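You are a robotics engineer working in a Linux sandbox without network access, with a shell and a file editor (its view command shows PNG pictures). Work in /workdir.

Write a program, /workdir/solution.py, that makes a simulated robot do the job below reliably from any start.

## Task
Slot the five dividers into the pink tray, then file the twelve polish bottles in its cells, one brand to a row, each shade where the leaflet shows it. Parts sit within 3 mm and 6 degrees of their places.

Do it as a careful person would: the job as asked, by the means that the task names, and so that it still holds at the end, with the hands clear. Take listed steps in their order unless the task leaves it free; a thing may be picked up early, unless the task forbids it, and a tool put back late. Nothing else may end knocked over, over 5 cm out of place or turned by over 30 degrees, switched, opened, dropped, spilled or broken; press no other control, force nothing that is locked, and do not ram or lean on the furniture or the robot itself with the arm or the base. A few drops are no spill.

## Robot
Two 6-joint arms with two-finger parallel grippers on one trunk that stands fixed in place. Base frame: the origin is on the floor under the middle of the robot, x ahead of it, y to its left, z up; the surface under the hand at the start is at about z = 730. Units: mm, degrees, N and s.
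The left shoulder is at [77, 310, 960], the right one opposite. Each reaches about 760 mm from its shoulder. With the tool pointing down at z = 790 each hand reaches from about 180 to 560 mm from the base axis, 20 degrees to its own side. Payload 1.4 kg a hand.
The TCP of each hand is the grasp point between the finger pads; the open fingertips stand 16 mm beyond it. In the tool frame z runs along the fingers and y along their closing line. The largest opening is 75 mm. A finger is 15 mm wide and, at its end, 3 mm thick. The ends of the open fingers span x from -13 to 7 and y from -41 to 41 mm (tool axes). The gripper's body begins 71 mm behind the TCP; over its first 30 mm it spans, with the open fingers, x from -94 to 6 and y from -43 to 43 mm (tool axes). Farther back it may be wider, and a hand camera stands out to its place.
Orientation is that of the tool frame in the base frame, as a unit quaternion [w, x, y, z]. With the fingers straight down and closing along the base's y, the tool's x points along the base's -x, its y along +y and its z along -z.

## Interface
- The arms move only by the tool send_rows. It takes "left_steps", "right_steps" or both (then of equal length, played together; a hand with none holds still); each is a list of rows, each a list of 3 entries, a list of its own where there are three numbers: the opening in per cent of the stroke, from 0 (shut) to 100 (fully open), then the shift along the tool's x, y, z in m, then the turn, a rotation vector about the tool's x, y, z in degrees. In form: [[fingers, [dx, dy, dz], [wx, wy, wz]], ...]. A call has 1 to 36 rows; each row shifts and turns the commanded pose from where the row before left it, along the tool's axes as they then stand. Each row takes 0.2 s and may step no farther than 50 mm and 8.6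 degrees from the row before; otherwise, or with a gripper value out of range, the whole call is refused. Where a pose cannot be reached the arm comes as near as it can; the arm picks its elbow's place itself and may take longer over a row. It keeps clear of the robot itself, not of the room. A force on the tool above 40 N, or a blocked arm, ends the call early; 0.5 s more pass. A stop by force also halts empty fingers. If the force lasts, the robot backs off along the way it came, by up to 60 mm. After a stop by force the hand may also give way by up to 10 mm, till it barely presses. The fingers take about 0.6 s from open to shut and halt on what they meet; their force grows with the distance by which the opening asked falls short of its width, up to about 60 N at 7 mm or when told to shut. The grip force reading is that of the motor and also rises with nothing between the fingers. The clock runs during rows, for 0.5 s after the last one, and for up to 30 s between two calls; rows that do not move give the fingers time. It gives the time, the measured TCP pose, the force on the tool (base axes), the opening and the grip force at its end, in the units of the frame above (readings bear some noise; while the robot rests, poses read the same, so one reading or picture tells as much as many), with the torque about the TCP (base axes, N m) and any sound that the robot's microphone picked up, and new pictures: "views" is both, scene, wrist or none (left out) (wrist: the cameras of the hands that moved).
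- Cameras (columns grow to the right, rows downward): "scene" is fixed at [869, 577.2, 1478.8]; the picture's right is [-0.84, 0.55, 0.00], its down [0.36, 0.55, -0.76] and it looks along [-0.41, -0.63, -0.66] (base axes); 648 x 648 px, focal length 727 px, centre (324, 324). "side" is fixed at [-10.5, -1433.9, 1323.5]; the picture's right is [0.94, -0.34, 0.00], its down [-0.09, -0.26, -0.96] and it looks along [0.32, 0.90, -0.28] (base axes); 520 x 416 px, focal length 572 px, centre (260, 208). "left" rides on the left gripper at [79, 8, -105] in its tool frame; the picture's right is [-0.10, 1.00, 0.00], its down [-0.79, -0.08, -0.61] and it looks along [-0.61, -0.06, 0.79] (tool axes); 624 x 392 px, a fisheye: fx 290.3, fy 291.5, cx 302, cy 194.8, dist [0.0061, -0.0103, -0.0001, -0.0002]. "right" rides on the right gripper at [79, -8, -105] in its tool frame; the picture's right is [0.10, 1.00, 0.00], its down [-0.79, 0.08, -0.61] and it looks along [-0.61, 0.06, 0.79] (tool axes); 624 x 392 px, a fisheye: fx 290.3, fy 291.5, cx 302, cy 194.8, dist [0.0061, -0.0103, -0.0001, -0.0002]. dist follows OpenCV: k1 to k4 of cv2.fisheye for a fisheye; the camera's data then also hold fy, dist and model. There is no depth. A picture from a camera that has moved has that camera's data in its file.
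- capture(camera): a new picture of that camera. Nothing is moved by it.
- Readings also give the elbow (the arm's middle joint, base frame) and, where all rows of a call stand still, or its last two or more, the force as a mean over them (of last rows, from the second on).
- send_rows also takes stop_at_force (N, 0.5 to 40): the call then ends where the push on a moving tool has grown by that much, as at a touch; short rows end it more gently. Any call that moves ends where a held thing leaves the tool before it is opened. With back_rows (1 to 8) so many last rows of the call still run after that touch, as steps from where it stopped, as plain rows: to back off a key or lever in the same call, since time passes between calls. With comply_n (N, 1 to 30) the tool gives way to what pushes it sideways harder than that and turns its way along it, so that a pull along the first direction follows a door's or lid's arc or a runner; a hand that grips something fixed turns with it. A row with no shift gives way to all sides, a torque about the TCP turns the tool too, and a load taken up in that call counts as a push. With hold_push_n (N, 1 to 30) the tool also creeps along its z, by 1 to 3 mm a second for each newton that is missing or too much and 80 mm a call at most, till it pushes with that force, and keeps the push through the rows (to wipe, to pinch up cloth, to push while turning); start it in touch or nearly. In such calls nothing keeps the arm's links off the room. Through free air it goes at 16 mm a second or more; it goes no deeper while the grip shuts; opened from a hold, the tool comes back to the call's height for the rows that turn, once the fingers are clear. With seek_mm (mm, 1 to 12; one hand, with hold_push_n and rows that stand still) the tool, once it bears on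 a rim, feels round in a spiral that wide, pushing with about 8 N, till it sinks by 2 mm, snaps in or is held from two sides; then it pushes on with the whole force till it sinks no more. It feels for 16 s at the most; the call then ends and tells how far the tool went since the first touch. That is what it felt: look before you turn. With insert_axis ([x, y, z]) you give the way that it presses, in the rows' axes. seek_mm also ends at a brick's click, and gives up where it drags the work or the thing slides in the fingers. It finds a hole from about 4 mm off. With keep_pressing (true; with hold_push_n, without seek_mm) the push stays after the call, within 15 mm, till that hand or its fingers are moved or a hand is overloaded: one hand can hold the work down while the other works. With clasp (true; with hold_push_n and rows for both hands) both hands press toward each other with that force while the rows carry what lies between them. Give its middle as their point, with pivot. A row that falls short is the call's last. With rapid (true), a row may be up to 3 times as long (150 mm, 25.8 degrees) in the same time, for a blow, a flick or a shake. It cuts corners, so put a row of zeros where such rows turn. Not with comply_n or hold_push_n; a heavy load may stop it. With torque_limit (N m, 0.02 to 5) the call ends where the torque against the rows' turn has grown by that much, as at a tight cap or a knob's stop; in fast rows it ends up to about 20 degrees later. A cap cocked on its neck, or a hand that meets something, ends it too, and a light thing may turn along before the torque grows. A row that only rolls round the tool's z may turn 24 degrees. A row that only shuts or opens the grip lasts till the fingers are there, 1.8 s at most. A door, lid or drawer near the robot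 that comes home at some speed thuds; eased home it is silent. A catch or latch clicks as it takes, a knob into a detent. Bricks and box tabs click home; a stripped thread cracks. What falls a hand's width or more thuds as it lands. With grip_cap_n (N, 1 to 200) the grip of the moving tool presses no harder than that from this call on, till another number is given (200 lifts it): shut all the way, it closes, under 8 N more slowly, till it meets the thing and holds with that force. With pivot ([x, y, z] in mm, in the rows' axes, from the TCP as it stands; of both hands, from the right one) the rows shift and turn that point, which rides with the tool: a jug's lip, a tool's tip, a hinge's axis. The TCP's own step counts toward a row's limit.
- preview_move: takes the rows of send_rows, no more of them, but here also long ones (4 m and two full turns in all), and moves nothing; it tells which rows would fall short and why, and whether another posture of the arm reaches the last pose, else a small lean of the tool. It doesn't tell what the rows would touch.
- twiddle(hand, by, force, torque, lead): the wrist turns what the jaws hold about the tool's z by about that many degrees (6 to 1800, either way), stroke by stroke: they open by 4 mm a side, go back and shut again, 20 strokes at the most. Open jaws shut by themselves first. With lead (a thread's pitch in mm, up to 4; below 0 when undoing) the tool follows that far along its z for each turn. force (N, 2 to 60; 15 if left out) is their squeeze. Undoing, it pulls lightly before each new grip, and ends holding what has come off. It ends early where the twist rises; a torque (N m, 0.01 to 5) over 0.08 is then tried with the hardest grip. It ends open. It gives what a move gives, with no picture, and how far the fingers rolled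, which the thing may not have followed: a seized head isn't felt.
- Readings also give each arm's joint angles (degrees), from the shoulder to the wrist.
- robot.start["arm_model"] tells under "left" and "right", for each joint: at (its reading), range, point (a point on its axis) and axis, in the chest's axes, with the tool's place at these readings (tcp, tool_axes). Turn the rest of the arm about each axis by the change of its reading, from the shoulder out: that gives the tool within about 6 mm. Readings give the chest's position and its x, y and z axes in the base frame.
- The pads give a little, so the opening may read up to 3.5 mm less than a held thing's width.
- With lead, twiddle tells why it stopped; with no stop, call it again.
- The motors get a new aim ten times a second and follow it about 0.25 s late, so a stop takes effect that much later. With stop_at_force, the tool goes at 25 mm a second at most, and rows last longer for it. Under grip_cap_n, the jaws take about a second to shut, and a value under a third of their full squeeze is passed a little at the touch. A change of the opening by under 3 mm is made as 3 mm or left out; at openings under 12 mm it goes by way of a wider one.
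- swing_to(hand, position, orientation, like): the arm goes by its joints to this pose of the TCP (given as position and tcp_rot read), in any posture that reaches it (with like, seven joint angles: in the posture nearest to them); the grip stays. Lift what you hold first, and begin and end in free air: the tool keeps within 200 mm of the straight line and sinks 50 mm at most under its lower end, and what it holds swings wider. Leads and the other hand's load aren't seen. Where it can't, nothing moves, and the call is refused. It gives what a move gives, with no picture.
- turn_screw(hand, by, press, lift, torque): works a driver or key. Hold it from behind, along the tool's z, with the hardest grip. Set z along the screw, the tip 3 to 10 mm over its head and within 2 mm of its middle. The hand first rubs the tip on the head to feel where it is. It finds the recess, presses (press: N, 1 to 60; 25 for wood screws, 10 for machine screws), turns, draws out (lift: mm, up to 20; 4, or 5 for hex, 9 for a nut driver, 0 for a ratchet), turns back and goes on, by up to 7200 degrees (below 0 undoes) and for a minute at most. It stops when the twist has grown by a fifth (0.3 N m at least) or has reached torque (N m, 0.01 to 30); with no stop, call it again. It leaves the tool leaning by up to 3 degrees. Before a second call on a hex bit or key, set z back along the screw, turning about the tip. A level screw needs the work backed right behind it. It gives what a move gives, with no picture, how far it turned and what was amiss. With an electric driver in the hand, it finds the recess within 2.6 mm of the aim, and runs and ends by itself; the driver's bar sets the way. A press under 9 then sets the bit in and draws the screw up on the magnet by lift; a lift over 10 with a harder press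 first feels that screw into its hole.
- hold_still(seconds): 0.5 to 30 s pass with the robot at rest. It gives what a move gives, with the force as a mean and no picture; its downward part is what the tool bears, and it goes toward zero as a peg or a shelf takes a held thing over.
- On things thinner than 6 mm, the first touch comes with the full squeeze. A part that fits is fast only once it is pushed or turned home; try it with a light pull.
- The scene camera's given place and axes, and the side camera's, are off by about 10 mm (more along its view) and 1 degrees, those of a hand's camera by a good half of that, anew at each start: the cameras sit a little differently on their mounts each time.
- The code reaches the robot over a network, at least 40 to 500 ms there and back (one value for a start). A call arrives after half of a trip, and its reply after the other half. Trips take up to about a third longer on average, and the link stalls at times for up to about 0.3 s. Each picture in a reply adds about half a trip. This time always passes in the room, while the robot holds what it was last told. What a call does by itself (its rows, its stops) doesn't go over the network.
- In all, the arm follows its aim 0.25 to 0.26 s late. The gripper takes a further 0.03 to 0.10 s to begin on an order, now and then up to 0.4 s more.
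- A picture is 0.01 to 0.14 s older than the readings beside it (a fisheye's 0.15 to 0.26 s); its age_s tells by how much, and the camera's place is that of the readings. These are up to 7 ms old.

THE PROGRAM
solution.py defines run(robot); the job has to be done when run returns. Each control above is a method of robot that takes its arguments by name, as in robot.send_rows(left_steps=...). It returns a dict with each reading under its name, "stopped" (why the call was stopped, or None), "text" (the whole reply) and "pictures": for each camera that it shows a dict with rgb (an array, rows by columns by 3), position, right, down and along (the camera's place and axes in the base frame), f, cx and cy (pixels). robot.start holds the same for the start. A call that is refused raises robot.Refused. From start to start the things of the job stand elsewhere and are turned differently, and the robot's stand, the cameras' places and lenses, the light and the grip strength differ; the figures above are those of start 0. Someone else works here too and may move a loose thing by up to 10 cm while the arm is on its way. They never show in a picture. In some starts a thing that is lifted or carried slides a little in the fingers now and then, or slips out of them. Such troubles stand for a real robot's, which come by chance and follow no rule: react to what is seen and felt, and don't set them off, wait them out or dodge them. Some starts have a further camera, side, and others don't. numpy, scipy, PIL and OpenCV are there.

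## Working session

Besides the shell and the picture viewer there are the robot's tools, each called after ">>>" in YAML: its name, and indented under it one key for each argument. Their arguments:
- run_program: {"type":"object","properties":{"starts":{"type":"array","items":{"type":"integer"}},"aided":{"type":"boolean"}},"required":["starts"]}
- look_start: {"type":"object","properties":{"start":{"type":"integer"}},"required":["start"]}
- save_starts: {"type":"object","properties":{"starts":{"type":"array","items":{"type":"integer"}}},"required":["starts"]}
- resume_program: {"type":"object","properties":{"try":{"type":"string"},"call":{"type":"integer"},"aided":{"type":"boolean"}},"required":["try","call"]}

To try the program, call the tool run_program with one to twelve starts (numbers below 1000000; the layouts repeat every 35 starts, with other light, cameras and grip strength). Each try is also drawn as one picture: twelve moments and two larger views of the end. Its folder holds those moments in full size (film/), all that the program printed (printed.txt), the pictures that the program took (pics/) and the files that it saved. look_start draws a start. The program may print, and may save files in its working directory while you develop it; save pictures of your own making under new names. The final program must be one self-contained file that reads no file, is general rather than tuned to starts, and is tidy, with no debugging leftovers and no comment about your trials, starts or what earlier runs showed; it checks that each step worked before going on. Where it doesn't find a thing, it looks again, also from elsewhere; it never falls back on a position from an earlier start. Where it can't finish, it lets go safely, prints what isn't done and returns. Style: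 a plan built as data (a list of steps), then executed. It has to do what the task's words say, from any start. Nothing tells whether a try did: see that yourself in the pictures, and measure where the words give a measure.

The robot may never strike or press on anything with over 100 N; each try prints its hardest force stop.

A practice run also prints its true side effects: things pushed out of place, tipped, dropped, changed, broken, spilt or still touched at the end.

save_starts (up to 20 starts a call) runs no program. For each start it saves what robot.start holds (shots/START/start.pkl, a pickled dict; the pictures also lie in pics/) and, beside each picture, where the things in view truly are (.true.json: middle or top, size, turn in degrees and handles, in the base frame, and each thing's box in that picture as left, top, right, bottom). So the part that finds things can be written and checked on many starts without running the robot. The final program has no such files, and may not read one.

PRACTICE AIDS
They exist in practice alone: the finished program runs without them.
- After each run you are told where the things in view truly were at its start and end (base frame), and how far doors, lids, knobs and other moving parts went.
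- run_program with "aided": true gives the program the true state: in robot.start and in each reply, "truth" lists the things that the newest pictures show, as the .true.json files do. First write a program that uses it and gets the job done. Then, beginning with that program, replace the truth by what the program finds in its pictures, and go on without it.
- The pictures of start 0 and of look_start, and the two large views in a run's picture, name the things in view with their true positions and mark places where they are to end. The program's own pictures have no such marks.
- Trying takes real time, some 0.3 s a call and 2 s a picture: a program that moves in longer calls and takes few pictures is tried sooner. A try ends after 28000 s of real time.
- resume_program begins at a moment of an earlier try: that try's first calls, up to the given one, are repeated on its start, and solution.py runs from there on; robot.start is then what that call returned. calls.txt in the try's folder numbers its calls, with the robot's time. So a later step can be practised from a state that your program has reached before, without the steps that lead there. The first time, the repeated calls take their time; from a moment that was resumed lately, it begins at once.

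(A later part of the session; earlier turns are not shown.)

```bash
cd /workdir; cat src/g_solids.py src/h_things.py src/i_divider.py src/l_search.py
```

```text
# ------------------------------------------------------------------ solids


@dataclass
class Solid:
    """A box whose upright edges are rounded; with the full radius it is a cylinder."""
    pose: np.ndarray
    half: np.ndarray
    radius: float = 0.0

    @staticmethod
    def upright(half, bottom, top, radius=0.0, at=(0, 0)):
        return Solid(shift([*at, (bottom + top) / 2]), np.array([*half, (top - bottom) / 2]), radius)

    def placed(self, T):
        return Solid(T @ self.pose, self.half, self.radius)

    def distance(self, points):
        over = np.abs((points - self.pose[:3, 3]) @ self.pose[:3, :3]) - self.half
        a, b, high = over[..., 0] + self.radius, over[..., 1] + self.radius, over[..., 2]
        wide = np.hypot(np.maximum(a, 0), np.maximum(b, 0)) + np.minimum(np.maximum(a, b), 0) - self.radius
        return np.hypot(np.maximum(wide, 0), np.maximum(high, 0)) + np.minimum(np.maximum(wide, high), 0)

    def balls(self):
        """Balls along the box's long directions that nearly fill it."""
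        radius = max(self.half.min(), 4.0)
        spans = np.maximum(self.half - 0.75 * radius, 0) * (self.half > 1.2 * radius)
        centres = grid(*(np.linspace(-s, s, int(np.ceil(s / radius)) + 1) for s in spans))
        return carried(self.pose, np.c_[centres, np.full(len(centres), radius)])


def clearance(balls, solids, enough=60.0):
    """For each set of balls (n, m, 4), its least distance from the solids."""
    least = np.full(balls.shape[0], enough)
    low, high = (balls[..., :3] - balls[..., 3:]).min((0, 1)), (balls[..., :3] + balls[..., 3:]).max((0, 1))
    for solid in solids:
        centre, span = solid.pose[:3, 3], np.abs(solid.pose[:3, :3]) @ solid.half + enough
        if np.all((centre + span > low) & (centre - span < high)):
            least = np.minimum(least, (solid.distance(balls[..., :3]) - balls[..., 3]).min(1))
    return least


def block(low, high):
    low, high = np.array([low, high], float)
    return Solid(shift((low + high) / 2), (high - low) / 2)


STAND = [block([-100, -490, 790], [163, 490, 858]), Solid.upright((45, 45), 850, 1500, 45, (-35, 0)),
         *(Solid.upright((48, 48), 850, 1050, 48, shoulder(side)[:2]) for side in (-1, 1))]
# ------------------------------------------------------------------ things

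PRESS, MOST_SLIDE = 3.0, 14.0


def is_upright(pose):
    return pose[2, 2] > np.cos(np.radians(20))


@dataclass
class Grips:
    """Ways to hold a thing: the tool's poses in its frame as the fingers shut and once they hold it, the width
    between the fingers then, and how much wider they come to it."""
    taking: np.ndarray
    holding: np.ndarray
    width: np.ndarray
    cost: np.ndarray
    play: np.ndarray = 13.0

    @property
    def opening(self):
        return self.width + self.play

    def __getitem__(self, which):
        numbers = np.broadcast_arrays(self.width, self.cost, self.play)
        return Grips(self.taking[which], self.holding[which], *(values[which] for values in numbers))


def pinch(points, azimuth, tilt, beyond):
    """Tool poses whose fingertips pass points by so many millimetres."""
    return hand_pose(points, azimuth, tilt) @ shift(np.multiply.outer(beyond - 16, Z))


@dataclass
class Stage:
    """A part of a held thing's way down: poses to pass through, how near the last it must get along its axes, and
    whether a picture has to show that."""
    poses: list
    tolerance: tuple = (14, 14, 14)
    seen: bool = True


@dataclass
class Sounding:
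    """Poses that would press one end of a held thing by PRESS on something level, and the step that lowers this end by 1 mm."""
    poses: list
    end: int
    sag: np.ndarray


@dataclass
class Way:
    """A held thing's way down from over its place."""
    over: Stage
    stages: list
    soundings: list = ()


def way_down(place, tolerance):
    return Way(Stage([raised(place, 54)], (7, 7, 12)), [Stage([raised(place, 38), raised(place, 0.5)], tolerance)],
               [Sounding([raised(place, 38), raised(place, -PRESS)], 0, np.r_[-place[2, :3], 0, 0, 0])])


@dataclass(eq=False)
class Thing:
    """A divider or a bottle. Its frame has its origin under its middle and z up through it.

    It keeps the views that show it best, the poses at which it was looked for in vain, and those of the hands that had it."""
    name: str
    shape: object
    pose: np.ndarray = None
    place: np.ndarray = None
    views: list = field(default_factory=list)
    missed: list = field(default_factory=list)
    tried: list = field(default_factory=list)
    examined: bool = False

    @property
    def middle(self):
        return apply(self.pose, self.shape.middle)

    @property
    def solids(self):
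        return [solid.placed(self.pose) for solid in self.shape.solids]


def closest(views, point, count=6):
    """The views that show a point largest."""
    return sorted((view for view in views if view.shows(view.project(point))), key=lambda view: -view.scale_at(point))[:count]


def best_fit(fits):
    return max(fits, key=lambda fit: fit[1].share)


def refine(shape, pose, views, deviations, reaches, about=None):
    """Fit a shape's pose to its edges in the views, searching so many millimetres wide in turn.

    The deviations tell how far it may be off, along and about the axes of a frame (its own, if none is given).
    Returns the pose and how well it matches."""
    about = pose if about is None else about
    if not views:
        return pose, Match(0, 0)
    within, x = inverse(about) @ pose, np.zeros(6)

    def moved(x):
        return about @ nudged(np.eye(4), x) @ within

    for reach in reaches:
        guess = moved(x)
        matches = [(view, *shape.match_edges(view, guess, reach * view.scale_at(guess[:3, 3]))) for view in views]

        def residuals(x):
            trial = moved(x)
            return np.concatenate([((view.project(apply(trial, points)) - pixels) * normals).sum(1)
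                                   for view, points, pixels, normals, _ in matches])

        x, _, left = solve(residuals, x, loose(deviations), max(0.5, reach / 3), noise=max(1.0, reach / 2), rounds=2)
    return moved(x), Match((np.abs(left) < 1.2).sum(), sum(match[-1] for match in matches))
# ---------------------------------------------------------------- dividers

PITCH, DIVIDER_HEIGHT, NOTCH = 41.0, 26.0, 6.0


class Ridge:
    """The top of a divider as pictures show it: a white band, or its edge on one side, and the ends of its pieces."""

    def __init__(self, length, notches, side=0):
        ends = np.sort(np.r_[-length / 2, length / 2, [x + way * NOTCH / 2 for x in notches for way in (-1, 1)]])
        top = ends[:, None] * X + DIVIDER_HEIGHT * Z
        pieces = (top + side * (DIVIDER_THICKNESS / 2 + 0.2) * Y).reshape(-1, 2, 3)
        self.band = Outline.join([Outline.line(a, b, -side * Y if side else Y, 'edge' if side else 'ridge', 2.5) for a, b in pieces])
        self.outline = Outline.join([self.band, *(Outline.line(p - 0.4 * Y, p + 0.4 * Y, (-1) ** k * X, 'edge', 0.25, 0.1)
                                                  for k, p in enumerate(top))])

    def match_edges(self, view, pose, reach):
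        lines = Profiles(view, self.outline.placed(pose), max(reach, 2))
        ridge = lines.white_ridge(DIVIDER_THICKNESS * view.scale_at(apply(pose, self.outline.points)))
        pale = lines.colours.min(-1) + 0.5 * (lines.colours[..., 1] - lines.colours[..., 0])
        score = np.where((self.outline.kinds == 'ridge')[:, None], ridge, lines.rise(pale))
        found, pixels = lines.best(score, 12)
        return self.outline.points[found], pixels[found], lines.normals[found], view.shows(lines.pixels).sum()


class Divider:
    """A white plate that stands on its edge, its length along its x."""
    turns, weight, tolerance = (0, 180), 0.0, (2.8, 4)

    def __init__(self, length, slots, notches=()):
        self.length, self.slots = length, slots
        self.solids = [Solid.upright((length / 2, DIVIDER_THICKNESS / 2), 0, DIVIDER_HEIGHT)]
        self.ends = grid([-length / 2, length / 2], [0], [0])
        self.feet = [Solid.upright((6, 9), 0, 10, 0, (side * (length / 2 - 15), 0)) for side in (-1, 1)]
        self.middle = DIVIDER_HEIGHT / 2 * Z
        self.ridge, *self.ridge_edges = (Ridge(length, notches, side) for side in (0, 1, -1))

    def grips(self, pose):
        """Pinches on the top edge from which the hand's camera sees the near end; a hand short of room leans aside."""
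        from_end, azimuth, tilt, lean = grid([58, 46, 34, 22], [0, 180], np.arange(-20, 41, 5), [0, -3, 3, -6, 6]).T
        pads = (from_end - self.length / 2)[:, None] * heading(azimuth) + (DIVIDER_HEIGHT - 7) * Z
        holding = pinch(pads, azimuth, tilt, 7)
        return Grips(shift(pads) @ turn(0, lean) @ shift(-pads) @ holding, holding, np.full(len(pads), DIVIDER_THICKNESS),
                     (58 - from_end) / 8 + np.abs(tilt - 5) / 15 + np.maximum(tilt - 25, 0) / 5 + np.abs(lean) / 1.5)

    def way_in(self, place, grip):
        """The near end dips into its slot first and nudges the tray along, so that the far end clears the rim."""
        near, half, rim = int(grip.holding[0, 0] > 0), self.length / 2, TRAY_HEIGHT - TRAY_FLOOR - 0.5 - PRESS
        flip, sags = turn(2, 180 * near), [np.array([0, 0, -0.5, 0, np.degrees(side / self.length), 0]) for side in (-1, 1)]

        def over(ahead, height, rise):
            return place @ flip @ shift([ahead - half, 0, height]) @ turn(1, -np.degrees(rise / self.length)) @ shift(half * X) @ flip

        return Way(Stage([over(11, 58, 8)]),
                   [Stage([over(4.2, 29, 8)], (2.4, 1.4, 4)), Stage([over(-2.6, 17.5, 8), over(-2.6, 13, 4)], (14, 14, 6), False),
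                    Stage([over(-1, 0, 0)], (14, 14, 6), False)],
                   [Sounding([over(-9, 44, 10), over(-9, rim, 10)], near, sags[near]),
                    Sounding([over(9, 50, -5), over(9, rim + 5, -5)], 1 - near, sags[1 - near])])

    def way_down(self, place):
        """The way back into the feet that it stood in."""
        return Way(Stage([raised(place, 44)]), [Stage([raised(place, 15)], (6, 1.2, 4)), Stage([place], (14, 14, 4), False)])

    def fit(self, pose, views, table):
        """The pose that the edges show, and its match; in a slot a divider can only be too high, elsewhere it is level."""
        for slot in (table.tray @ slot @ turn(2, k) for slot in self.slots for k in self.turns):
            if np.abs(apply(pose, self.ends) - apply(slot, self.ends)).max() < 8:
                return refine(self.ridge, slot, views, (0.7, 0.7, 3, 0.02, 2, 0.3), (5, 3, 2, 1))
        level = flat_pose(*pose[:2, 3], table.footing(pose[:3, 3]), bearing(pose[:3, 0]))
        return refine(self.ridge, level, views, (6, 6, 0.05, 0.02, 0.02, 6), (5, 3, 2, 1))

    def fit_held(self, pose, view):
        """Seen nearly edge-on, the ridge merges with the plate's near face, so its farther edge is taken."""
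        farther = self.ridge_edges[int(apply(inverse(pose), view.eye)[1] > 0)]
        return refine(farther, pose, [view], (3, 1.5, 0.05, 0.02, 0.02, 1), (8, 4, 2, 1))


LONG = Divider(160.0, [flat_pose(x, 0, TRAY_FLOOR, 90) for x in (PITCH / 2, -PITCH / 2)], (-PITCH, 0, PITCH))
SHORT = Divider(119.0, [flat_pose(0, y, TRAY_FLOOR, 0) for y in (0, PITCH, -PITCH)])


def find_dividers(views, table, shapes, taken):
    """Poses of standing dividers of these shapes, from the white ridges that the views agree on outside the taken solids."""
    steps = np.arange(-330.0, 331)
    plane = table.board @ shift(DIVIDER_HEIGHT * Z)
    points = grid(steps, steps, [0])
    total, weight = np.zeros((2, len(steps), len(steps)), np.float32)
    for view in views:
        ridges = cv2.morphologyEx((view.rgb * view.gain).min(-1), cv2.MORPH_TOPHAT, np.ones((7, 7), np.uint8))
        pixels = view.project(apply(plane, points)).reshape(len(steps), -1, 2)
        total += view.shows(pixels) * np.minimum(view.lookup(ridges, pixels), 50)
        weight += view.shows(pixels)
    free = (box_distance(points, np.eye(4), BOARD_HALF) < -3) & ~table.in_tray(apply(plane, points))
    for solid in taken:
        free &= solid.distance(apply(plane, points)) > 5
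    evidence = total / (weight + 0.3) * free.reshape(weight.shape)
    found = []
    for shape in shapes:
        best, length = (-np.inf, None), int(shape.length)
        for yaw in np.arange(0, 180, 2.0):
            rotation = cv2.getRotationMatrix2D((330, 330), -yaw, 1)
            turned = cv2.blur(cv2.warpAffine(evidence, rotation, evidence.shape), (2, 1))
            on, piece = (cv2.blur(turned, (1, n)) for n in (length, 15))
            within, beyond = ([np.roll(piece, side * (length // 2 + out), 0) for side in (-1, 1)] for out in (-8, 8))
            score = np.minimum(on, 2 * np.minimum(*within)) - sum(beyond) / 4 - np.maximum(np.roll(on, 7, 1), np.roll(on, -7, 1))
            if score.max() > best[0]:
                best = (score.max(), plane @ turn(2, yaw) @ shift(points[score.argmax()] - DIVIDER_HEIGHT * Z))
        pose, match = shape.fit(best[1], views, table)
        found.append(pose if match.share > 0.7 else None)
        if match.share > 0.7:
            evidence.ravel()[box_distance(apply(plane, points), pose, np.array([length / 2, 0])) < 6] = 0
    return found
# ------------------------------------------------------- looking for bottles


def likeness(shape, poses, views):
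    """For each pose, how much the colours in the views are those of the bottle's parts there, and not beside it."""
    total, weight = np.zeros((2, len(poses)))
    height, radius, angle, share = shape.brand.marks.T
    axis, middle = poses[:, None, :3, 2], apply(poses, height[:, None] * Z)
    ahead, aside = (radius[:, None] * heading(angle)).T[:2, :, None]
    for view in views:
        sight = unit(view.eye - middle[:, :1])
        across = unit(np.cross(axis, sight))
        pixels = view.project(middle + ahead * np.cross(across, axis) + aside * across)
        shown = share * view.shows(pixels) * (((sight * axis).sum(-1) > 0.3) | (height < shape.brand.height - 1))
        shown *= min(view.scale_at(middle[0, 0]), 1.5) ** 2
        total += (shown * shape.odds[shape.brand.mark_parts, palette_index(view.colours(pixels))]).sum(1)
        weight += np.maximum(shown, 0).sum(1)
    return total / (weight + 0.2)


class Floor:
    """The area in which things may be, with the colours that the views show at several heights over it."""
    CELL = 4.0

    def __init__(self, views, board, sheet):
        along, across = np.arange(-190, 341, self.CELL), np.arange(-420, 421, self.CELL)
        self.points = apply(board, grid(along, across, [-BOARD_TOP])).reshape(len(along), -1, 3)
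        foot = apply(inverse(sheet @ inverse(Leaflet.FOOT)), self.points)
        self.open = (foot[..., 0] < 0) | (np.abs(foot[..., 1]) > Leaflet.HALF_WIDTH)
        self.views, self.levels = views, {}

    def evidence(self, odds, height, size):
        """Map of how well the views agree, at a height, on colours with high odds."""
        if height not in self.levels:
            points = self.points + height * Z
            pixels = [view.project(points) for view in self.views]
            self.levels[height] = (np.int16([palette_index(view.colours(at)) for view, at in zip(self.views, pixels)]),
                                   np.float32([view.shows(at) * np.minimum(view.scale_at(points), 1.5) ** 2
                                               for view, at in zip(self.views, pixels)]))
        index, weight = self.levels[height]
        return cv2.blur((odds[index] * weight).sum(0) / (weight.sum(0) + 0.1), (size, size))

    def peaks(self, evidence, count):
        evidence = evidence * self.open
        evidence *= evidence >= cv2.dilate(evidence, np.ones((7, 7), np.uint8))
        return self.points.reshape(-1, 3)[np.argsort(-evidence.ravel())[:count]]

    def standing_spots(self, shape):
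        liquid, cap, _, disc = shape.odds
        stack = self.evidence(liquid, 760, 4) * self.evidence(cap, 790, 2) * self.evidence(disc, 733 + shape.brand.height, 2)
        return self.peaks(stack - cv2.blur(stack, (15, 15)), 10)

    def lying_spots(self, shape):
        neck = self.evidence(shape.odds[1], 746, 3) if 'cap' in shape.tones else self.evidence(shape.odds[2], 746, 2)
        neck = cv2.morphologyEx(neck, cv2.MORPH_TOPHAT, np.ones((7, 7), np.uint8))
        near = cv2.dilate(neck, cv2.getStructuringElement(cv2.MORPH_ELLIPSE, (19, 19)))
        return self.peaks(self.evidence(shape.odds[0], 746, 5) * near, 8)


def standing_guesses(shape, spots, views, table):
    """The likeliest upright poses near the spots."""
    near = spots[:, None] + grid(np.arange(-6, 7, 3), np.arange(-6, 7, 3), [0])
    poses = shift(near * [1, 1, 0] + table.footing(near)[..., None] * Z)
    return likeliest(shape, poses, views, 10)


def lying_guesses(shape, spots, views, table):
    """The likeliest poses, each pointing another way, in which a bottle lies or leans with its liquid near the spots."""
    azimuth, swing, rise, x, y = grid(np.arange(0, 360, 30), [-8, 8], [0, 20], np.arange(-15, 16, 5), np.arange(-15, 16, 5)).T
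    guesses = []
    for spot in spots:
        near = spot * [1, 1, 0] + np.c_[x, y, 0 * x]
        height = table.footing(near) + shape.brand.half[0] * np.cos(np.radians(rise)) + LIQUID_HEIGHT * np.sin(np.radians(rise))
        poses = shift(near + height[:, None] * Z) @ turn(2, azimuth + swing) @ turn(1, 90 - rise) @ shift(-LIQUID_HEIGHT * Z)
        guesses += likeliest(shape, poses.reshape(12, -1, 4, 4), views, 6)
    return likeliest(shape, np.array(guesses)[:, None], views, 18)


def likeliest(shape, groups, views, count):
    """The best pose of each of the best groups of poses."""
    scores = likeness(shape, groups.reshape(-1, 4, 4), views).reshape(len(groups), -1)
    return [groups[k, scores[k].argmax()] for k in np.argsort(-scores.max(1))[:count]]


def find_bottles(sought, taken, views, table, sheet):
    """Poses of the sought shades, wherever they stand or lie outside the taken poses; those that aren't plain to see are left out.

    Each shade comes with the poses at which a close look has missed it, and counts for less there."""
    floor, sightings, found = Floor(views, table.board, sheet), [], {}

    def overlaps(pose, others):
        return sum(np.linalg.norm(apply(other, [[24], [60]] * Z) - apply(pose, LIQUID_HEIGHT * Z), axis=1).min() < 20 for other in others)

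    def rank(sighting):
        score, name, pose = sighting
        return -score * 0.4 ** overlaps(pose, sought[name])

    for spots, guesses, least in ((floor.standing_spots, standing_guesses, 0.17), (floor.lying_spots, lying_guesses, 0.07)):
        wanting = {BOTTLES[name].brand for name in sought if name not in found}
        for shape in [BOTTLES[name] for name in sought if BOTTLES[name].brand in wanting]:
            for guess in guesses(shape, spots(shape), views, table):
                pose, match = shape.fit(guess, closest(views, apply(guess, shape.middle)), table)
                sightings += [(likeness(BOTTLES[name], pose[None], views)[0] * match.share, name, pose)
                              for name in sought if BOTTLES[name].brand is shape.brand]
        found = {}
        find_bottles.all=sightings;find_bottles.sc={} #DBG
        for score, name, pose in sorted(sightings, key=rank):
            if score > least and name not in found and not overlaps(pose, [*taken, *found.values()]):
                found[name] = pose
                find_bottles.sc[name]=score #DBG
    return found
```

```bash
cd /workdir; cat src/o_worker.py
```

```text
# ------------------------------------------------------------------ working

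TOUR = (((-70, -70), 75, 290, 5), ((-60, -190), 10, 360, 5), ((20, -330), -35, 300, 10),
        ((190, -250), -10, 330, 15), ((140, -30), 45, 300, 15), ((270, -90), 0, 320, 30))
OTHER_TOUR = (((-150, -120), 30, 260, 0), ((-110, -300), -20, 260, 0), ((60, -400), -60, 260, 10), ((230, -300), -40, 260, 25),
              ((210, -130), 20, 240, 30), ((60, -20), 15, 240, 10))


class Worker:
    """Looks at the table and moves things on it, one arm at a time."""

    def __init__(self, robot):
        self.robot, self.table = robot, Table(robot)
        self.arms = [Arm(robot, name) for name in SIDES]
        self.scene = self.busy = self.held = self.hold = None

    # ---- getting about

    def travel(self, arm, q, opening, solids, load=()):
        if self.busy not in (None, arm):
            self.park(solids)
        self.busy = arm
        stations = route(arm, q, opening, solids, load)
        if stations is None:
            raise Mishap(f'the {arm.name} arm has no free way')
        if opening != arm.opening and np.any(stations[0] != arm.link):
            arm.swing([stations.pop(0)])
        if opening < arm.opening:
            arm.set_fingers(opening)
        arm.swing(stations, opening)

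    def park(self, solids):
        if self.busy:
            self.travel(self.busy, rest_joints(self.busy), self.busy.opening, solids)
            self.busy = None

    @contextmanager
    def carefully(self):
        """After a mishap, raise a hand that was stopped; a stop changes what the rows of both hands count from."""
        try:
            yield
        except Mishap as mishap:
            print('Trouble:', mishap)
            tripped(self,mishap) #DBG
            stopped = [arm for arm in self.arms if arm.adrift]
            for arm in stopped:
                with suppress(Mishap):
                    arm.glide(raised(arm.pose, HOVER), pace=8)
            for arm in self.arms if stopped else ():
                with suppress(Mishap):
                    arm.jump(np.clip(arm.q, SAFE_LOW, SAFE_HIGH))

    # ---- looking

    def look(self, arm):
        self.table.ridges = self.scene.ridges(self.held)
        view = self.table.look(arm)
        self.remember([view])
        log('look',arm.name,'b%.2f t%.2f'%(view.match['board'].share,view.match['tray'].share),'trim',difference(arm.pose,arm.pose_at(arm.link)),'tray',difference(self.table.tray,self.table.board)[[0,1,5]]) #DBG
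        return view

    def remember(self, views):
        self.scene.follow_tray()
        for thing in self.scene.things:
            if thing.pose is not None and thing is not self.held:
                thing.views = closest(thing.views + [view for view in views if view.placed], thing.middle, 8)

    def tour(self, stops):
        """Views from high over the table, by both arms; a stop is a point on the board and how to look at it."""
        board, views = self.table.board, []
        unknown = [block([-900, -900, -100], [900, 900, 94]).placed(board), block([230, -900, 0], [900, 900, 300]).placed(board)]
        for arm in sorted(self.arms, key=lambda arm: arm is not self.busy):
            pictures = []
            for (x, y), azimuth, distance, tilt in stops:
                q = vantage(arm, apply(board, np.array([x, y * arm.side, 20])), azimuth * arm.side, distance, tilt, unknown)
                if q is not None:
                    with self.carefully():
                        self.travel(arm, q, STROKE, self.scene.solids() if self.scene else unknown)
                        pictures.append((self.table.capture(arm.name), arm.link))
            if pictures and not arm.errors.records:
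                arm.mount = fit_mount([view for view, _ in pictures], arm.mount)
            views += [self.table.place_by_hand(view, arm, q) for view, q in pictures]
        return [view for view in views if view.placed]

    def recognise(self, thing, views, pose=None, closely=False):
        """Fit a thing's pose to views; tells whether they show it there, or too little of that place to deny it."""
        pose = thing.pose if pose is None else pose
        fit = thing.shape.fit_closely if closely else thing.shape.fit
        fitted, match = fit(pose, [self.scene.sight(thing, pose, view) for view in views], self.table)
        log('recognise',thing.name,difference(fitted,pose),'%.2f'%match.share,match.expected) #DBG
        if match.share > 0.25:
            thing.pose = fitted
        return match.share > 0.25 or match.expected < 25

    def confirm(self, thing, views):
        if not self.recognise(thing, views, closely=thing in self.scene.loose_bottles()):
            thing.missed.append(thing.pose)
            thing.pose = None
            raise Mishap(f'the {thing.name} is not where it was')

    def find_things(self, views):
        """Search fresh views for the things that are missing, and for the loose ones that they don't show where they were."""
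        scene, table = self.scene, self.table
        scene.follow_tray()
        for thing in scene.things:
            if thing.pose is None and thing.missed and table.in_tray(thing.missed[-1][:3, 3]):
                self.recognise(thing, closest(views, thing.missed[-1][:3, 3]), thing.missed[-1])
        sought = [thing for thing in scene.things if thing.pose is None
                  or not (table.in_tray(thing.middle) or self.recognise(thing, closest(views, thing.middle)))]
        dividers = [thing for thing in sought if thing in scene.dividers]
        known = [solid for thing in scene.dividers if thing not in sought for solid in thing.solids]
        poses = find_bottles({thing.name: thing.missed for thing in sought if thing not in dividers},
                             [thing.pose for thing in scene.bottles if thing not in sought], views, table, scene.sheet)
        poses.update(zip([thing.name for thing in dividers], find_dividers(views, table, [thing.shape for thing in dividers], known)))
        for thing in sought:
            if poses.get(thing.name) is not None:
                thing.pose, thing.views, thing.examined = poses[thing.name], [], False
            log('found',thing.name,None if poses.get(thing.name) is None else (thing.middle,thing.pose[:3,2])) #DBG
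        self.remember(views)

    def search(self, thing):
        """Look all over the table for a thing, and again from elsewhere; tells whether it was found."""
        views = []
        for stops in (TOUR, OTHER_TOUR):
            views += self.tour(stops)
            self.find_things(views)
            if thing.pose is not None:
                return True
        return False

    def circle(self, point, swings, distance, tilt, screens=()):
        """Views of a point, by the nearer arm and then by the other, from directions swung aside from the arms' own."""
        solids = self.scene.solids()
        for arm in sorted(self.arms, key=lambda arm: np.linalg.norm(point - shoulder(arm.side)) - 60 * (arm is self.busy)):
            for swing in swings:
                q = vantage(arm, point, bearing(point - shoulder(arm.side)) + swing, distance, tilt, solids, screens)
                if q is not None:
                    self.travel(arm, q, STROKE, solids)
                    yield self.look(arm)

    def examine(self, thing):
        """Look at a thing from several sides, to tell just how it lies or how its flat faces are turned."""
        views, point = [], apply(thing.pose, LIQUID_HEIGHT * Z)
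        for view in self.circle(point, (-50, 0, 50), 170, 15, self.scene.screens(thing)):
            views.append(view)
            if len(views) >= 3:
                self.confirm(thing, views)
                if not self.scene.has_faces(thing):
                    break
                sights = [self.scene.sight(thing, thing.pose, view) for view in thing.views]
                thing.pose, weight = thing.shape.fit_faces(thing.pose, sights)
                log('faces',thing.name,'%.1f'%bearing(thing.pose[:3,0]),'weight %.1f'%weight,len(views)) #DBG
                if weight > 4.5:
                    break
        thing.examined = True

    # ---- handling

    def grasps(self, move):
        return max(0.6, move.grip.width - 5) < move.arm.width < move.grip.width + 4

    def hover(self, move):
        pose = raised(move.thing.pose @ move.grip.taking, HOVER)
        self.travel(move.arm, move.arm.joints_for(pose), move.grip.opening, self.scene.solids())
        return self.look(move.arm)

    def approach(self, move):
        """Bring the hand over a thing; tells whether it is where the move had been planned for."""
        thing, planned = move.thing, move.thing.pose

        def is_as_planned():
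            return np.linalg.norm(difference(thing.pose, planned)) < 5

        view = self.hover(move)
        if thing is self.scene.tray or self.recognise(thing, [view]):
            thing.examined &= is_as_planned() or not is_upright(thing.pose)
        else:
            self.examine(thing)
            if is_as_planned():
                self.hover(move)
        return is_as_planned() and np.isfinite(strain(move.arm.joints_for(thing.pose @ move.grip.taking)))

    def take(self, move):
        thing, arm, grip = move.thing, move.arm, move.grip
        aim = goal = thing.pose @ grip.taking
        thing.tried.append(goal)
        thing.examined = False
        for _ in range(3):
            arm.glide(raised(aim, HOVER / 2), aim, pace=6)
            miss = difference(inverse(goal) @ arm.pose, np.eye(4))
            log('take',thing.name,'miss',miss,'q',arm.q) #DBG
            if np.all(np.abs(miss[:3]) < (3.5, 3, 3)):
                break
            if arm.pose[2, 3] < goal[2, 3] + 1:
                aim = shift(0.7 * (goal - arm.pose)[:3, 3]) @ aim
            arm.glide(raised(goal, HOVER), pace=7)
        else:
            raise Mishap(f'the fingers did not get round the {thing.name}')
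        self.hold = inverse(grip.holding @ nudged(np.eye(4), miss * [1, 0, 1, 0, 1, 0]))
        arm.set_fingers(0)
        log('width %.1f/%.1f'%(arm.width,grip.width)) #DBG
        if not self.grasps(move):
            self.release(move)
            raise Mishap(f'the fingers missed the {thing.name}')
        self.held, arm.load = thing, thing.shape.weight

    def release(self, move):
        self.held, move.arm.load = None, 0.0
        move.arm.set_fingers(move.grip.opening)
        move.arm.glide(raised(move.arm.pose, HOVER), pace=7)

    def watch(self, arm):
        """Look at the held thing and at what lies below it."""
        view = self.look(arm)
        pose = view.tool @ self.hold
        pose, match = self.held.shape.fit_held(pose, self.scene.sight(self.held, pose, view))
        log('held',difference(inverse(view.tool)@pose@inverse(self.hold),np.eye(4)),'%.2f'%match.share,match.expected,'w %.1f'%arm.width) #DBG
        if match.share > 0.25:
            self.hold = inverse(view.tool) @ pose
        return view

    def way_to(self, move, place):
        """A function that gives the held thing's way down to a place; one in the tray goes along with it."""
        table, local = self.table, inverse(self.table.tray) @ place
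        if table.in_tray(place[:3, 3]):
            return lambda: move.thing.shape.way_in(table.tray @ local, move.grip)
        return lambda: move.thing.shape.way_down(place)

    def miss(self, arm, stage):
        """How far the held thing's ends are from where a stage ends, along the axes of that pose."""
        ends = self.held.shape.ends
        return apply(inverse(stage.poses[-1]) @ arm.pose @ self.hold, ends) - ends

    def bring(self, move, way):
        """Carry the held thing over a place, aiming anew from each picture."""
        thing, arm = move.thing, move.arm
        load = [carried(self.hold, solid.balls()) for solid in thing.shape.solids]
        for _ in range(3):
            self.travel(arm, arm.joints_for(way().over.poses[-1] @ inverse(self.hold)), 0, self.scene.solids(thing), load)
            self.watch(arm)
            log('over',self.miss(arm,way().over).ravel()) #DBG
            if np.all(np.abs(self.miss(arm, way().over)) < way().over.tolerance):
                return
        raise Mishap(f'the {thing.name} could not be brought over its place')

    def back_up(self, arm, way):
        arm.glide(raised(arm.pose, way.over.poses[-1][2, 3] - (arm.pose @ self.hold)[2, 3]), pace=7)

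    def sound(self, arm, way):
        """Touch down with the held thing where the height is known, to learn how far it has slid in the fingers."""
        for sounding in way.soundings:
            arm.glide(*(sounding.poses @ inverse(self.hold)), pace=4)
            self.look(arm)
            slide = apply(arm.pose @ self.hold - sounding.poses[-1], self.held.shape.ends[sounding.end])[2] - PRESS
            log('sound %.1f'%slide) #DBG
            if slide < MOST_SLIDE:
                self.hold = self.hold @ nudged(np.eye(4), slide * sounding.sag)
            self.back_up(arm, way)

    def lower(self, arm, way):
        """Let the held thing down stage by stage; where one is missed, go back up and aim anew."""
        drift = np.zeros(3)
        for attempt in range(7):
            for k in range(len(way().stages)):
                stage = way().stages[k]
                arm.glide(*(stage.poses @ shift(-drift) @ inverse(self.hold)), pace=4)
                felt = self.miss(arm, stage).mean(0)
                if stage.seen:
                    self.watch(arm)
                miss = self.miss(arm, way().stages[k])
                log('down',k+1,miss.ravel(),'felt',felt) #DBG
                if np.linalg.norm(miss / stage.tolerance, axis=1).max() > 1 + 0.06 * attempt:
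                    break
            else:
                return
            self.back_up(arm, way())
            too_high = felt @ stage.poses[-1][2, :3]
            if stage.seen and too_high > MOST_SLIDE:
                break
            if too_high > 3.5:
                self.sound(arm, way())
                self.watch(arm)
            elif stage.seen:
                drift += np.clip(felt / 3, -0.7, 0.7) * [1, 1, 0]
        raise Mishap(f'the {self.held.name} would not go in')

    def draw_tray(self, move):
        if not self.approach(move):
            return
        self.take(move)
        move.arm.glide(move.target @ inverse(self.hold), pace=3)
        pose = move.arm.pose @ self.hold
        self.table.tray = flat_pose(*pose[:2, 3], BOARD_TOP, bearing(pose[:3, 0]))
        self.scene.follow_tray(drawn=True)
        self.release(move)
        self.look(move.arm)

    def carry(self, move):
        """Take a thing to its target, or else put it down to be taken anew, and see how it came to rest."""
        thing, arm = move.thing, move.arm
        way = self.way_to(move, move.target)
        if not self.approach(move):
            return
        self.take(move)
        for attempt in range(4):
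            if attempt >= 2:
                way = self.way_to(move, self.scene.refuge(move))
            with self.carefully():
                if (arm.pose @ self.hold)[2, 3] < thing.pose[2, 3] + HOVER / 2:
                    arm.glide(raised(arm.pose, HOVER), pace=7)
                self.bring(move, way)
                self.lower(arm, way)
                break
            if not self.grasps(move):
                print(f'Trouble: the {thing.name} slipped out of the fingers')
                pose, self.held, arm.load = arm.pose @ self.hold, None, 0.0
                thing.pose, thing.views = raised(pose, thing.pose[2, 3] - pose[2, 3]), []
                return self.examine(thing)
        else:
            with suppress(Mishap):
                arm.glide(raised(arm.pose, BOARD_TOP - (arm.pose @ self.hold)[2, 3]), pace=3)
        thing.pose, thing.views = arm.pose @ self.hold, []
        thing.tried.append(arm.pose)
        self.release(move)
        if not self.recognise(thing, [self.look(arm)]):
            self.examine(thing)

    # ---- the steps of the job; each tells whether it was seen to have worked

    def pursue(self, thing, is_done):
        """Move a thing, and what is in its way, till it is seen to be as it should."""
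        for _ in range(14):
            if is_done(thing) or thing.pose is None and not self.search(thing):
                break
            with self.carefully():
                move = self.prepare(thing)
                if move is None:
                    break
                if move.thing is not thing and self.scene.is_unclear(move.thing):
                    self.examine(move.thing)
                elif not is_done(thing):
                    log('MOVE',move.thing.name,move.arm.name,'%.1f'%move.cost,'grip',move.grip.holding[:3,3],move.grip.holding[:3,2],'to',move.target[:3,3],move.target[:3,2]) #DBG
                    (self.draw_tray if move.thing is self.scene.tray else self.carry)(move)
        log('DONE' if is_done(thing) else 'FAILED',is_done.__name__,thing.name,thing.pose is not None and np.array(self.scene.misplacement(thing))) #DBG
        return is_done(thing)

    def prepare(self, thing):
        if self.scene.is_unclear(thing):
            self.examine(thing)
        return self.scene.next_move(thing)

    def stand_up(self, things):
        return all([self.pursue(thing, self.scene.is_standing) for thing in things])

    def put_in_place(self, things):
        return all([self.pursue(thing, self.scene.is_seated) for thing in things])

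    def check(self, things):
        """Look at the tray from several sides, and put right what isn't in its place."""
        for _ in range(3):
            views = []
            with self.carefully():
                views += self.circle(self.table.tray[:3, 3] + 60 * Z, (-25, 25), 190, 0)
            for thing in things:
                if thing.pose is not None and self.table.in_tray(thing.middle):
                    with self.carefully():
                        self.confirm(thing, [view for view in views if view.has_tray])
            amiss = [thing for thing in things if not self.scene.is_seated(thing)]
            log('CHECK',[t.name for t in amiss],[v.has_tray for v in views],np.array([self.scene.misplacement(t)[0] for t in things if t.pose is not None]).T) #DBG
            if not amiss or not self.put_in_place(amiss):
                return not amiss
        return True

    def survey(self):
        """Find the tray, the leaflet and the things; tells whether the leaflet could be read."""
        for arm in sorted(self.arms, key=lambda arm: -arm.side * arm.pose[1, 3]):
            with self.carefully():
                arm.jump(rest_joints(arm))
        if not self.table.locate(View(self.robot.start['pictures']['scene'])):
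            self.table.locate(self.table.capture('scene'))
        views = []
        for stops in (TOUR, OTHER_TOUR):
            views += self.tour(stops)
            sheet = LEAFLET.find(views, self.table.board)
            rows = sheet is not None and LEAFLET.read(views, sheet)
            if rows:
                self.scene = Scene(self.table, self.arms, sheet, rows)
                self.find_things(views)
                self.scene.note_feet()
                return True
        return False

    def withdraw(self):
        for _ in range(2):
            with self.carefully():
                self.park(self.scene.solids() if self.scene else [])


@dataclass
class Step:
    """One entry of the plan; the job can't go on after a vital step that failed."""
    action: object
    things: list
    vital: bool = False


def make_plan(dividers, bottles):
    return [*(Step(Worker.put_in_place, [divider], vital=True) for divider in dividers),
            Step(Worker.check, dividers, vital=True),
            Step(Worker.stand_up, bottles),
            *(Step(Worker.put_in_place, [bottle]) for bottle in bottles),
            Step(Worker.check, bottles)]


def run(robot):
    robot = debug(robot) #DBG
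    worker = Worker(robot)
    if worker.survey():
        scene = worker.scene
        for step in make_plan(scene.dividers, scene.bottles):
            if not step.action(worker, step.things) and step.vital:
                break
        left = [thing.name for thing in scene.things if not scene.is_seated(thing)]
        print('Not in place: ' + ', '.join(left) if left else 'All dividers and bottles are in their places.')
    else:
        print('Nothing is done: the leaflet could not be read.')
    worker.withdraw()
    finish(worker) #DBG
```

```bash
cd /workdir; cat src/n_scene.py; cat x_dbg.py; cat t73.py vw.py; ./lg 032_start367 0 80
```

```text
# ---------------------------------------------------------- what is where

AWKWARD, EASY, DETOUR = 4.0, 14.0, 6.0
GROUND_SOLIDS = [block([-900, -900, -100], [900, 900, MAT_TOP - BOARD_TOP]), block([*-BOARD_HALF, -100], [*BOARD_HALF, 0])]
CLUTTER = [block([-900, MAT_HALF_WIDTH + 14, -100], [900, 900, 22]).placed(turn(2, k)) for k in (0, 180)]


def cell(row, column):
    """A bottle's place in the tray's frame; rows count from the back, columns from the left."""
    return flat_pose((1 - row) * PITCH, (1.5 - column) * PITCH, TRAY_FLOOR, 0)


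class Tray:
    """The tray as a thing that can be drawn nearer by one of its walls."""
    middle, weight = TRAY_HEIGHT / 2 * Z, 0.0
    solids = [Solid.upright(np.where(out[:2], TRAY_WALL / 2, TRAY_HALF), 0, TRAY_HEIGHT, 0, out[:2] * (TRAY_HALF - TRAY_WALL / 2))
              for out in FACES] + [Solid.upright(TRAY_HALF, 0, TRAY_FLOOR)]

    def grips(self, pose):
        x, side, tilt = grid([-PITCH, 0], [-1, 1], np.arange(0, 46, 5)).T
        poses = pinch(np.c_[x, side * (TRAY_HALF[1] - TRAY_WALL / 2), 0 * x] + (TRAY_HEIGHT - 6) * Z, 0, tilt, 6)
        return Grips(poses, poses, np.full(len(poses), TRAY_WALL), tilt / 15)


class Scene:
    """The things on the table as they were last seen, and how to move one among the others."""

    def __init__(self, table, arms, sheet, rows):
        self.table, self.arms, self.sheet = table, arms, sheet
        self.tray, self.home = Thing('tray', Tray(), table.tray), table.tray
        self.dividers = [Thing(f'{size} divider {k + 1}', shape, place=slot)
                         for size, shape in (('long', LONG), ('short', SHORT)) for k, slot in enumerate(shape.slots)]
        columns = sorted(range(4), key=lambda column: abs((table.tray @ cell(1, column))[1, 3]))
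        self.bottles = [Thing(names[column], BOTTLES[names[column]], place=cell(row, column))
                        for row, names in enumerate(rows) for column in columns]
        self.things, self.feet = self.dividers + self.bottles, []

    def note_feet(self):
        """The feet that the dividers stand in stay on the board."""
        self.feet = [foot.placed(thing.pose) for thing in self.dividers if thing.pose is not None for foot in thing.shape.feet]

    def follow_tray(self, drawn=False):
        """Let the things in the tray go along with what was last learnt of its place."""
        if not drawn and np.linalg.norm(difference(self.table.tray, self.tray.pose)) > 15:
            self.home = self.table.tray @ inverse(self.tray.pose) @ self.home
        for thing in self.things:
            if thing.pose is not None and box_distance(thing.middle, self.tray.pose, TRAY_HALF) < 0:
                thing.pose = self.table.tray @ inverse(self.tray.pose) @ thing.pose
        self.tray.pose = self.table.tray

    def solids(self, *without):
        return ([solid.placed(self.table.board) for solid in GROUND_SOLIDS + CLUTTER]
                + [solid.placed(self.sheet) for solid in Leaflet.solids] + self.feet + self.screens(*without))

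    def screens(self, *without):
        known = [thing for thing in (self.tray, *self.things) if thing.pose is not None and thing not in without]
        return [solid for thing in known for solid in thing.solids]

    def sight(self, thing, pose, view):
        """A copy of a view, blank where other bottles hide a thing; for a thing in the tray it goes along with the tray."""
        middle = apply(pose, thing.shape.middle)
        view = view.moved(self.table.tray @ inverse(view.tray) if self.table.in_tray(middle) else np.eye(4))
        nearer = [other for other in self.bottles if other is not thing and other.pose is not None
                  and 0 < (other.middle - view.eye) @ unit(middle - view.eye) < np.linalg.norm(middle - view.eye)]
        view.blank(apply(other.pose, part) for other in nearer for kind, part in other.shape.brand.parts.items() if kind != 'glass')
        return view

    def ridges(self, held):
        """The top edges of the dividers that are in their slots, in the tray's frame."""
        return [thing.shape.ridge.band.placed(thing.place) for thing in self.dividers if thing is not held and self.is_seated(thing)]

    def loose_bottles(self):
        return [thing for thing in self.bottles if thing.pose is not None and not self.table.in_tray(thing.middle)]

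    def misplacement(self, thing):
        """How far a thing is from its place, in millimetres and in degrees."""
        centred = shift(thing.shape.middle)
        steps = [difference(thing.pose @ centred, self.table.tray @ thing.place @ turn(2, k) @ centred) for k in thing.shape.turns]
        if len(steps) > 4:
            return np.linalg.norm(steps[0][:3]), np.degrees(np.arccos(min(thing.pose[2, 2], 1)))
        return np.linalg.norm(steps[0][:3]), min(np.linalg.norm(step[3:]) for step in steps)

    def is_seated(self, thing):
        return thing.pose is not None and np.less(self.misplacement(thing), thing.shape.tolerance).all()

    def is_standing(self, thing):
        return thing.pose is not None and is_upright(thing.pose)

    def has_faces(self, thing):
        """Whether a thing is a bottle that stands in the open and isn't round."""
        return thing in self.loose_bottles() and self.is_standing(thing) and len(thing.shape.turns) <= 4

    def is_unclear(self, thing):
        """Whether a thing has to be looked at from several sides before it is taken."""
        if thing is self.tray or thing.examined:
            return False
        return self.has_faces(thing) or not self.is_standing(thing) or self.table.in_tray(thing.middle)

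    def free_spots(self, thing, radius):
        """Points on the board with nothing else within a radius."""
        points = apply(self.table.board, grid(np.arange(-130, 131, 26), np.arange(-255, 256, 30), [0]))
        balls = np.concatenate([points[:, None] + [10 * Z, 35 * Z, 60 * Z], np.zeros((len(points), 3, 1))], -1)
        return points[(clearance(balls, self.solids(thing)[2:], 99) > radius) & ~self.table.in_tray(points)]

    def standing_places(self, thing, step):
        return (shift(self.free_spots(thing, 32))[:, None] @ turn(2, np.arange(0, 360, step))).reshape(-1, 4, 4)

    def lying_places(self, thing):
        middles = shift(self.free_spots(thing, 55) + thing.shape.brand.half[0] * Z)[:, None] @ turn(2, np.arange(0, 360, 30))
        return middles.reshape(-1, 4, 4) @ turn(1, 90) @ shift(-thing.shape.middle)

    def picks(self, thing, solids):
        """A thing's grips, and the cost of taking it in each by each arm; what was tried before comes dearer."""
        grips = thing.shape.grips(thing.pose)
        tools = thing.pose @ grips.taking
        again = sum(3 * np.exp(-np.linalg.norm((tools - tool) * [40, 40, 40, 1], axis=(1, 2)) / 20) for tool in thing.tried)
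        return grips, grips.cost + again + work_costs(self.arms, tools, grips.opening, solids, True)

    def refuge(self, move):
        """Where a held thing that didn't get to its target can be put down: a bottle on a free spot, else where it was."""
        thing, grip = move.thing, move.grip
        if thing in self.bottles:
            places = self.standing_places(thing, 30) if is_upright(move.target) else self.lying_places(thing)
            costs = work_costs([move.arm], places @ grip.holding, grip.opening, self.solids(thing), True)[0]
            if np.isfinite(costs).any():
                return places[costs.argmin()]
        return thing.pose

    def own_move(self, thing, solids, tray):
        """The first move of the easiest way that stands a thing up or takes it to its place in a tray, or None."""
        grips, picks = self.picks(thing, solids)
        upright = is_upright(thing.pose)
        goals = tray @ thing.place @ turn(2, thing.shape.turns) if upright else self.standing_places(thing, 30)
        move = choose_move(self.arms, thing, grips, picks, goals, solids)
        if isinstance(thing.shape, Divider) or not np.isfinite(picks).any() or move and move.cost < EASY:
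            return move
        stops = self.standing_places(thing, 20) if upright else self.lying_places(thing)
        some_goals = goals[::len(goals) // 40 | 1, None]
        onward = work_costs(self.arms, some_goals @ grips.holding, grips.opening, solids, upright | (grips.cost < 1)).min(1)
        detour = choose_move(self.arms, thing, grips, picks, stops, solids, onward + grips.cost + DETOUR)
        return min(filter(None, (move, detour)), key=lambda move: move.cost, default=None)

    def tray_move(self, thing, without, to_beat):
        """A move of the tray that makes a thing's own move easier and leaves it near where it was found, or None."""
        inside = [other for other in self.things if other.pose is not None and self.table.in_tray(other.middle)]
        solids, options = self.solids(self.tray, *inside, *without), []
        for pull, yaw in grid([0, 25, 42], [0, -10, 10, -20, 20]):
            target = self.home @ flat_pose(-pull, 0, 0, yaw)
            walls = [solid.placed(target) for solid in Tray.solids]
            if clearance(np.vstack([wall.balls() for wall in walls])[None], solids[2:])[0] > 6:
                move = self.own_move(thing, self.solids(self.tray, thing, *inside, *without) + walls, target)
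                options.append((move.cost + 1.5 + pull / 40 + abs(yaw) / 10 if move else np.inf, target))
        cost, target = min(options, key=lambda option: option[0], default=(np.inf, None))
        if cost >= to_beat or np.linalg.norm(difference(target, self.tray.pose)) < 7:
            return None
        return choose_move(self.arms, self.tray, *self.picks(self.tray, solids), target[None], solids)

    def clearing_move(self, bottle, sweep):
        """A move that takes a bottle out of the way of balls, or None."""
        solids = self.solids(bottle)
        if not is_upright(bottle.pose):
            return self.own_move(bottle, solids, self.table.tray)
        places = self.standing_places(bottle, 30)
        apart = np.linalg.norm(places[:, None, :2, 3] - sweep[:, :2], axis=-1) - sweep[:, 3]
        return choose_move(self.arms, bottle, *self.picks(bottle, solids), places[apart.min(1) > 40], solids)

    def next_move(self, thing):
        """The next move toward getting a thing to its place: its own, or that of the tray or of a bottle in the way."""
        direct = self.own_move(thing, self.solids(thing), self.table.tray)
        if direct and (direct.cost < AWKWARD or isinstance(thing.shape, Bottle) and is_upright(thing.pose)):
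            return direct
        others = [bottle for bottle in self.loose_bottles() if bottle is not thing]
        move = self.own_move(thing, self.solids(thing, *others), self.table.tray)
        if is_upright(thing.pose):
            move = self.tray_move(thing, others, move.cost if move else np.inf) or move
        if move is None or direct and move.thing is thing and direct.cost < move.cost + DETOUR:
            return direct
        sweep = move.sweep()
        gap, bottle = min(((clearance(sweep[None], other.solids)[0], other) for other in others),
                          key=lambda pair: pair[0], default=(99, None))
        return (self.clearing_move(bottle, sweep) or direct) if gap < 6 else move
import sys;sys.path.insert(0,'/workdir')
import pickle as _p,time as _t
from rec import Rec
np.set_printoptions(precision=1,suppress=True,linewidth=220)
_R=[]
def debug(robot):
    _R[:]=[Rec(robot),open('log.txt','w')];return _R[0]
def log(*a):
    if _R: print(_R[0].n,*a,file=_R[1],flush=True)
def finish(w):
    _p.dump(dict(board=w.table.board,tray=w.table.tray,things={t.name:(t.pose,t.place) for t in w.scene.things}),open('end.pkl','wb'))
LIMIT=[14,1200]
_M=[]
def tripped(w,m):
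    log('MISHAP',m);_M.append(m)
    if len(_M)>=LIMIT[0] or w.robot.n>LIMIT[1]:
        finish(w);raise _Stop()
class _Stop(BaseException): pass
_run=run
def run(robot):
    try: _run(robot)
    except _Stop: print('debug stop')
"""views of a run with pose, saved for offline work: cache/views_RUN.pkl"""
import sys,pickle,rp,numpy as np,cv2
run=sys.argv[1];L=rp.own(run);R=[];W=[]
ini=L.Worker.__init__;pbh=L.Table.place_by_hand
def init(s,r): ini(s,r);W.append(s)
def place(tb,view,arm,q):
    w=W[0];t0=tb.tray;tool=arm.pose_at(q);doubt=arm.errors.doubt(q);v=pbh(tb,view,arm,q)
    f=sys._getframe(1);by=[]
    while f and len(by)<6: by.append(f.f_code.co_name);f=f.f_back
    R.append(dict(n=arm.robot.n,arm=arm.name,q=q,guess=tool,doubt=doubt,mount=arm.mount,width=arm.width,png=cv2.imencode('.png',v.rgb)[1],focal=v.focal,centre=v.centre,dist=v.dist,gain=v.gain,pose=v.pose,tool=v.tool,t0=t0,t1=tb.tray,board=tb.board,by=by,
        held=w.held and w.held.name,hold=w.hold,things={t.name:t.pose for t in w.scene.things} if w.scene else {},truth=getattr(arm.robot,'last',{}).get('truth')))
    return v
L.Worker.__init__=init;L.Table.place_by_hand=place;L.tripped=lambda *a:None;L.print=lambda *a:None
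rp.replay(run,9999,L,True)
pickle.dump(R,open(f'cache/views_{run}.pkl','wb'));print(run,len(R))
import pickle,cv2
from lib import *
def load(run): return pickle.load(open(f'/workdir/cache/views_{run}.pkl','rb'))
def view(r):
    p=dict(rgb=cv2.imdecode(r['png'],1),position=r['pose'][:3,3],right=r['pose'][:3,0],down=r['pose'][:3,1],along=r['pose'][:3,2],f=r['focal'][0],fy=r['focal'][1],cx=r['centre'][0],cy=r['centre'][1],dist=r['dist'],model='fisheye')
    v=View(p);v.gain=r['gain'];v.tool=r['tool'];v.tray=r['t1'];hide_hand(v,v.tool,r['width']);return v
def draw(v,sets,z=2,box=None):
    im=cv2.resize(np.clip(v.rgb*v.gain,0,255).astype(np.uint8),None,fx=z,fy=z,interpolation=cv2.INTER_CUBIC)
    for P,c in sets:
        for u in (v.project(P) if P.shape[-1]==3 else P): cv2.circle(im,tuple(int(round(k)) for k in ((u+.5)*z-.5)*16),max(12,int(5*z)),c,-1,cv2.LINE_AA,4)
    return im if box is None else im[box[1]*z:box[3]*z,box[0]*z:box[2]*z]
def save(ims,cols=2,f='v/a.png'):
    h=max(i.shape[0] for i in ims);w=max(i.shape[1] for i in ims);rows=-(-len(ims)//cols);o=np.zeros((rows*h,cols*w,3),np.uint8)
    for k,i in enumerate(ims): o[k//cols*h:k//cols*h+i.shape[0],k%cols*w:k%cols*w+i.shape[1]]=i
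    cv2.imwrite(f,o[...,::-1])
28 MOVE long divider 1 right 1.4 grip [-22.8 0 28] [0.1 0 -1] to [478.3 -136 740] [0 0 1]
31 look right b0.42 t0.78 trim [-0.3 -0.5 -0.4 -0.2 -0.2 0] tray [55.1 -82.9 0.1]
31 recognise long divider 1 [-0.2 1.1 0 0 0 -0.2] 0.89 80
32 take long divider 1 miss [-0.3 0.6 1.8 0.2 0 -0.3] q [63.9 34.4 111.5 29.1 85.8 -25.7]
33 width 1.8/2.0
36 look right b0.77 t0.88 trim [0.5 -0.4 -0.2 -0.1 0.2 0] tray [56.6 -82.8 0.1]
36 held [-0.7 0.1 0.1 0 0 0] 0.67 20 w 1.8
36 over [-0.4 -0.6 -1.2 -0.4 -0.8 -2.5]
38 look right b0.79 t0.68 trim [0.4 -0.2 -0.1 -0.1 0.2 0] tray [57 -82.7 0.1]
38 held [0 0 0 0 0 0] 0.67 20 w 1.8
38 down 1 [0.5 1 0.1 0.5 1.1 -0.4] felt [0.4 0.9 -0.3]
39 down 2 [2.7 0.8 -0.7 2.7 1 1.1] felt [2.7 0.9 0.2]
40 down 3 [0.3 -1.7 -0.3 0.3 -1.3 0] felt [0.3 -1.5 -0.2]
43 look right b0.80 t0.66 trim [0 0.3 -0.1 0 0 0] tray [57.9 -82.9 0.2]
43 recognise long divider 1 [-1.1 0.7 -0.3 -0.4 0.1 -0.1] 0.80 74
43 DONE is_seated long divider 1 [0.6 0.3]
69 recognise red [-0.8 1 0 0 0 0] 0.48 278
69 recognise grey [-0.1 -1.4 0 0 0 0] 0.48 483
69 recognise pink [0 1.3 0 0 0 0] 0.52 278
69 recognise blue [-0.7 0.1 0 0 0 0] 0.50 175
69 recognise orange [0.3 -0.9 0 0 0 0] 0.47 336
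69 recognise white [3.8 0.8 0 0 0 0] 0.09 35
69 recognise purple [0.4 -0.5 0 0 0 0] 0.67 435
69 recognise green [-0.4 -3.5 0 0 0 0] 0.39 233
69 recognise yellow [0.7 -1.5 0 0 0 0] 0.62 211
69 recognise teal [-0.4 0.5 0 0 0 0] 0.79 160
69 recognise brown [2.6 -3.7 -4.7 0.1 1.2 0] 0.65 154
69 recognise black [0.1 0.4 0 0 0 0] 0.50 137
```

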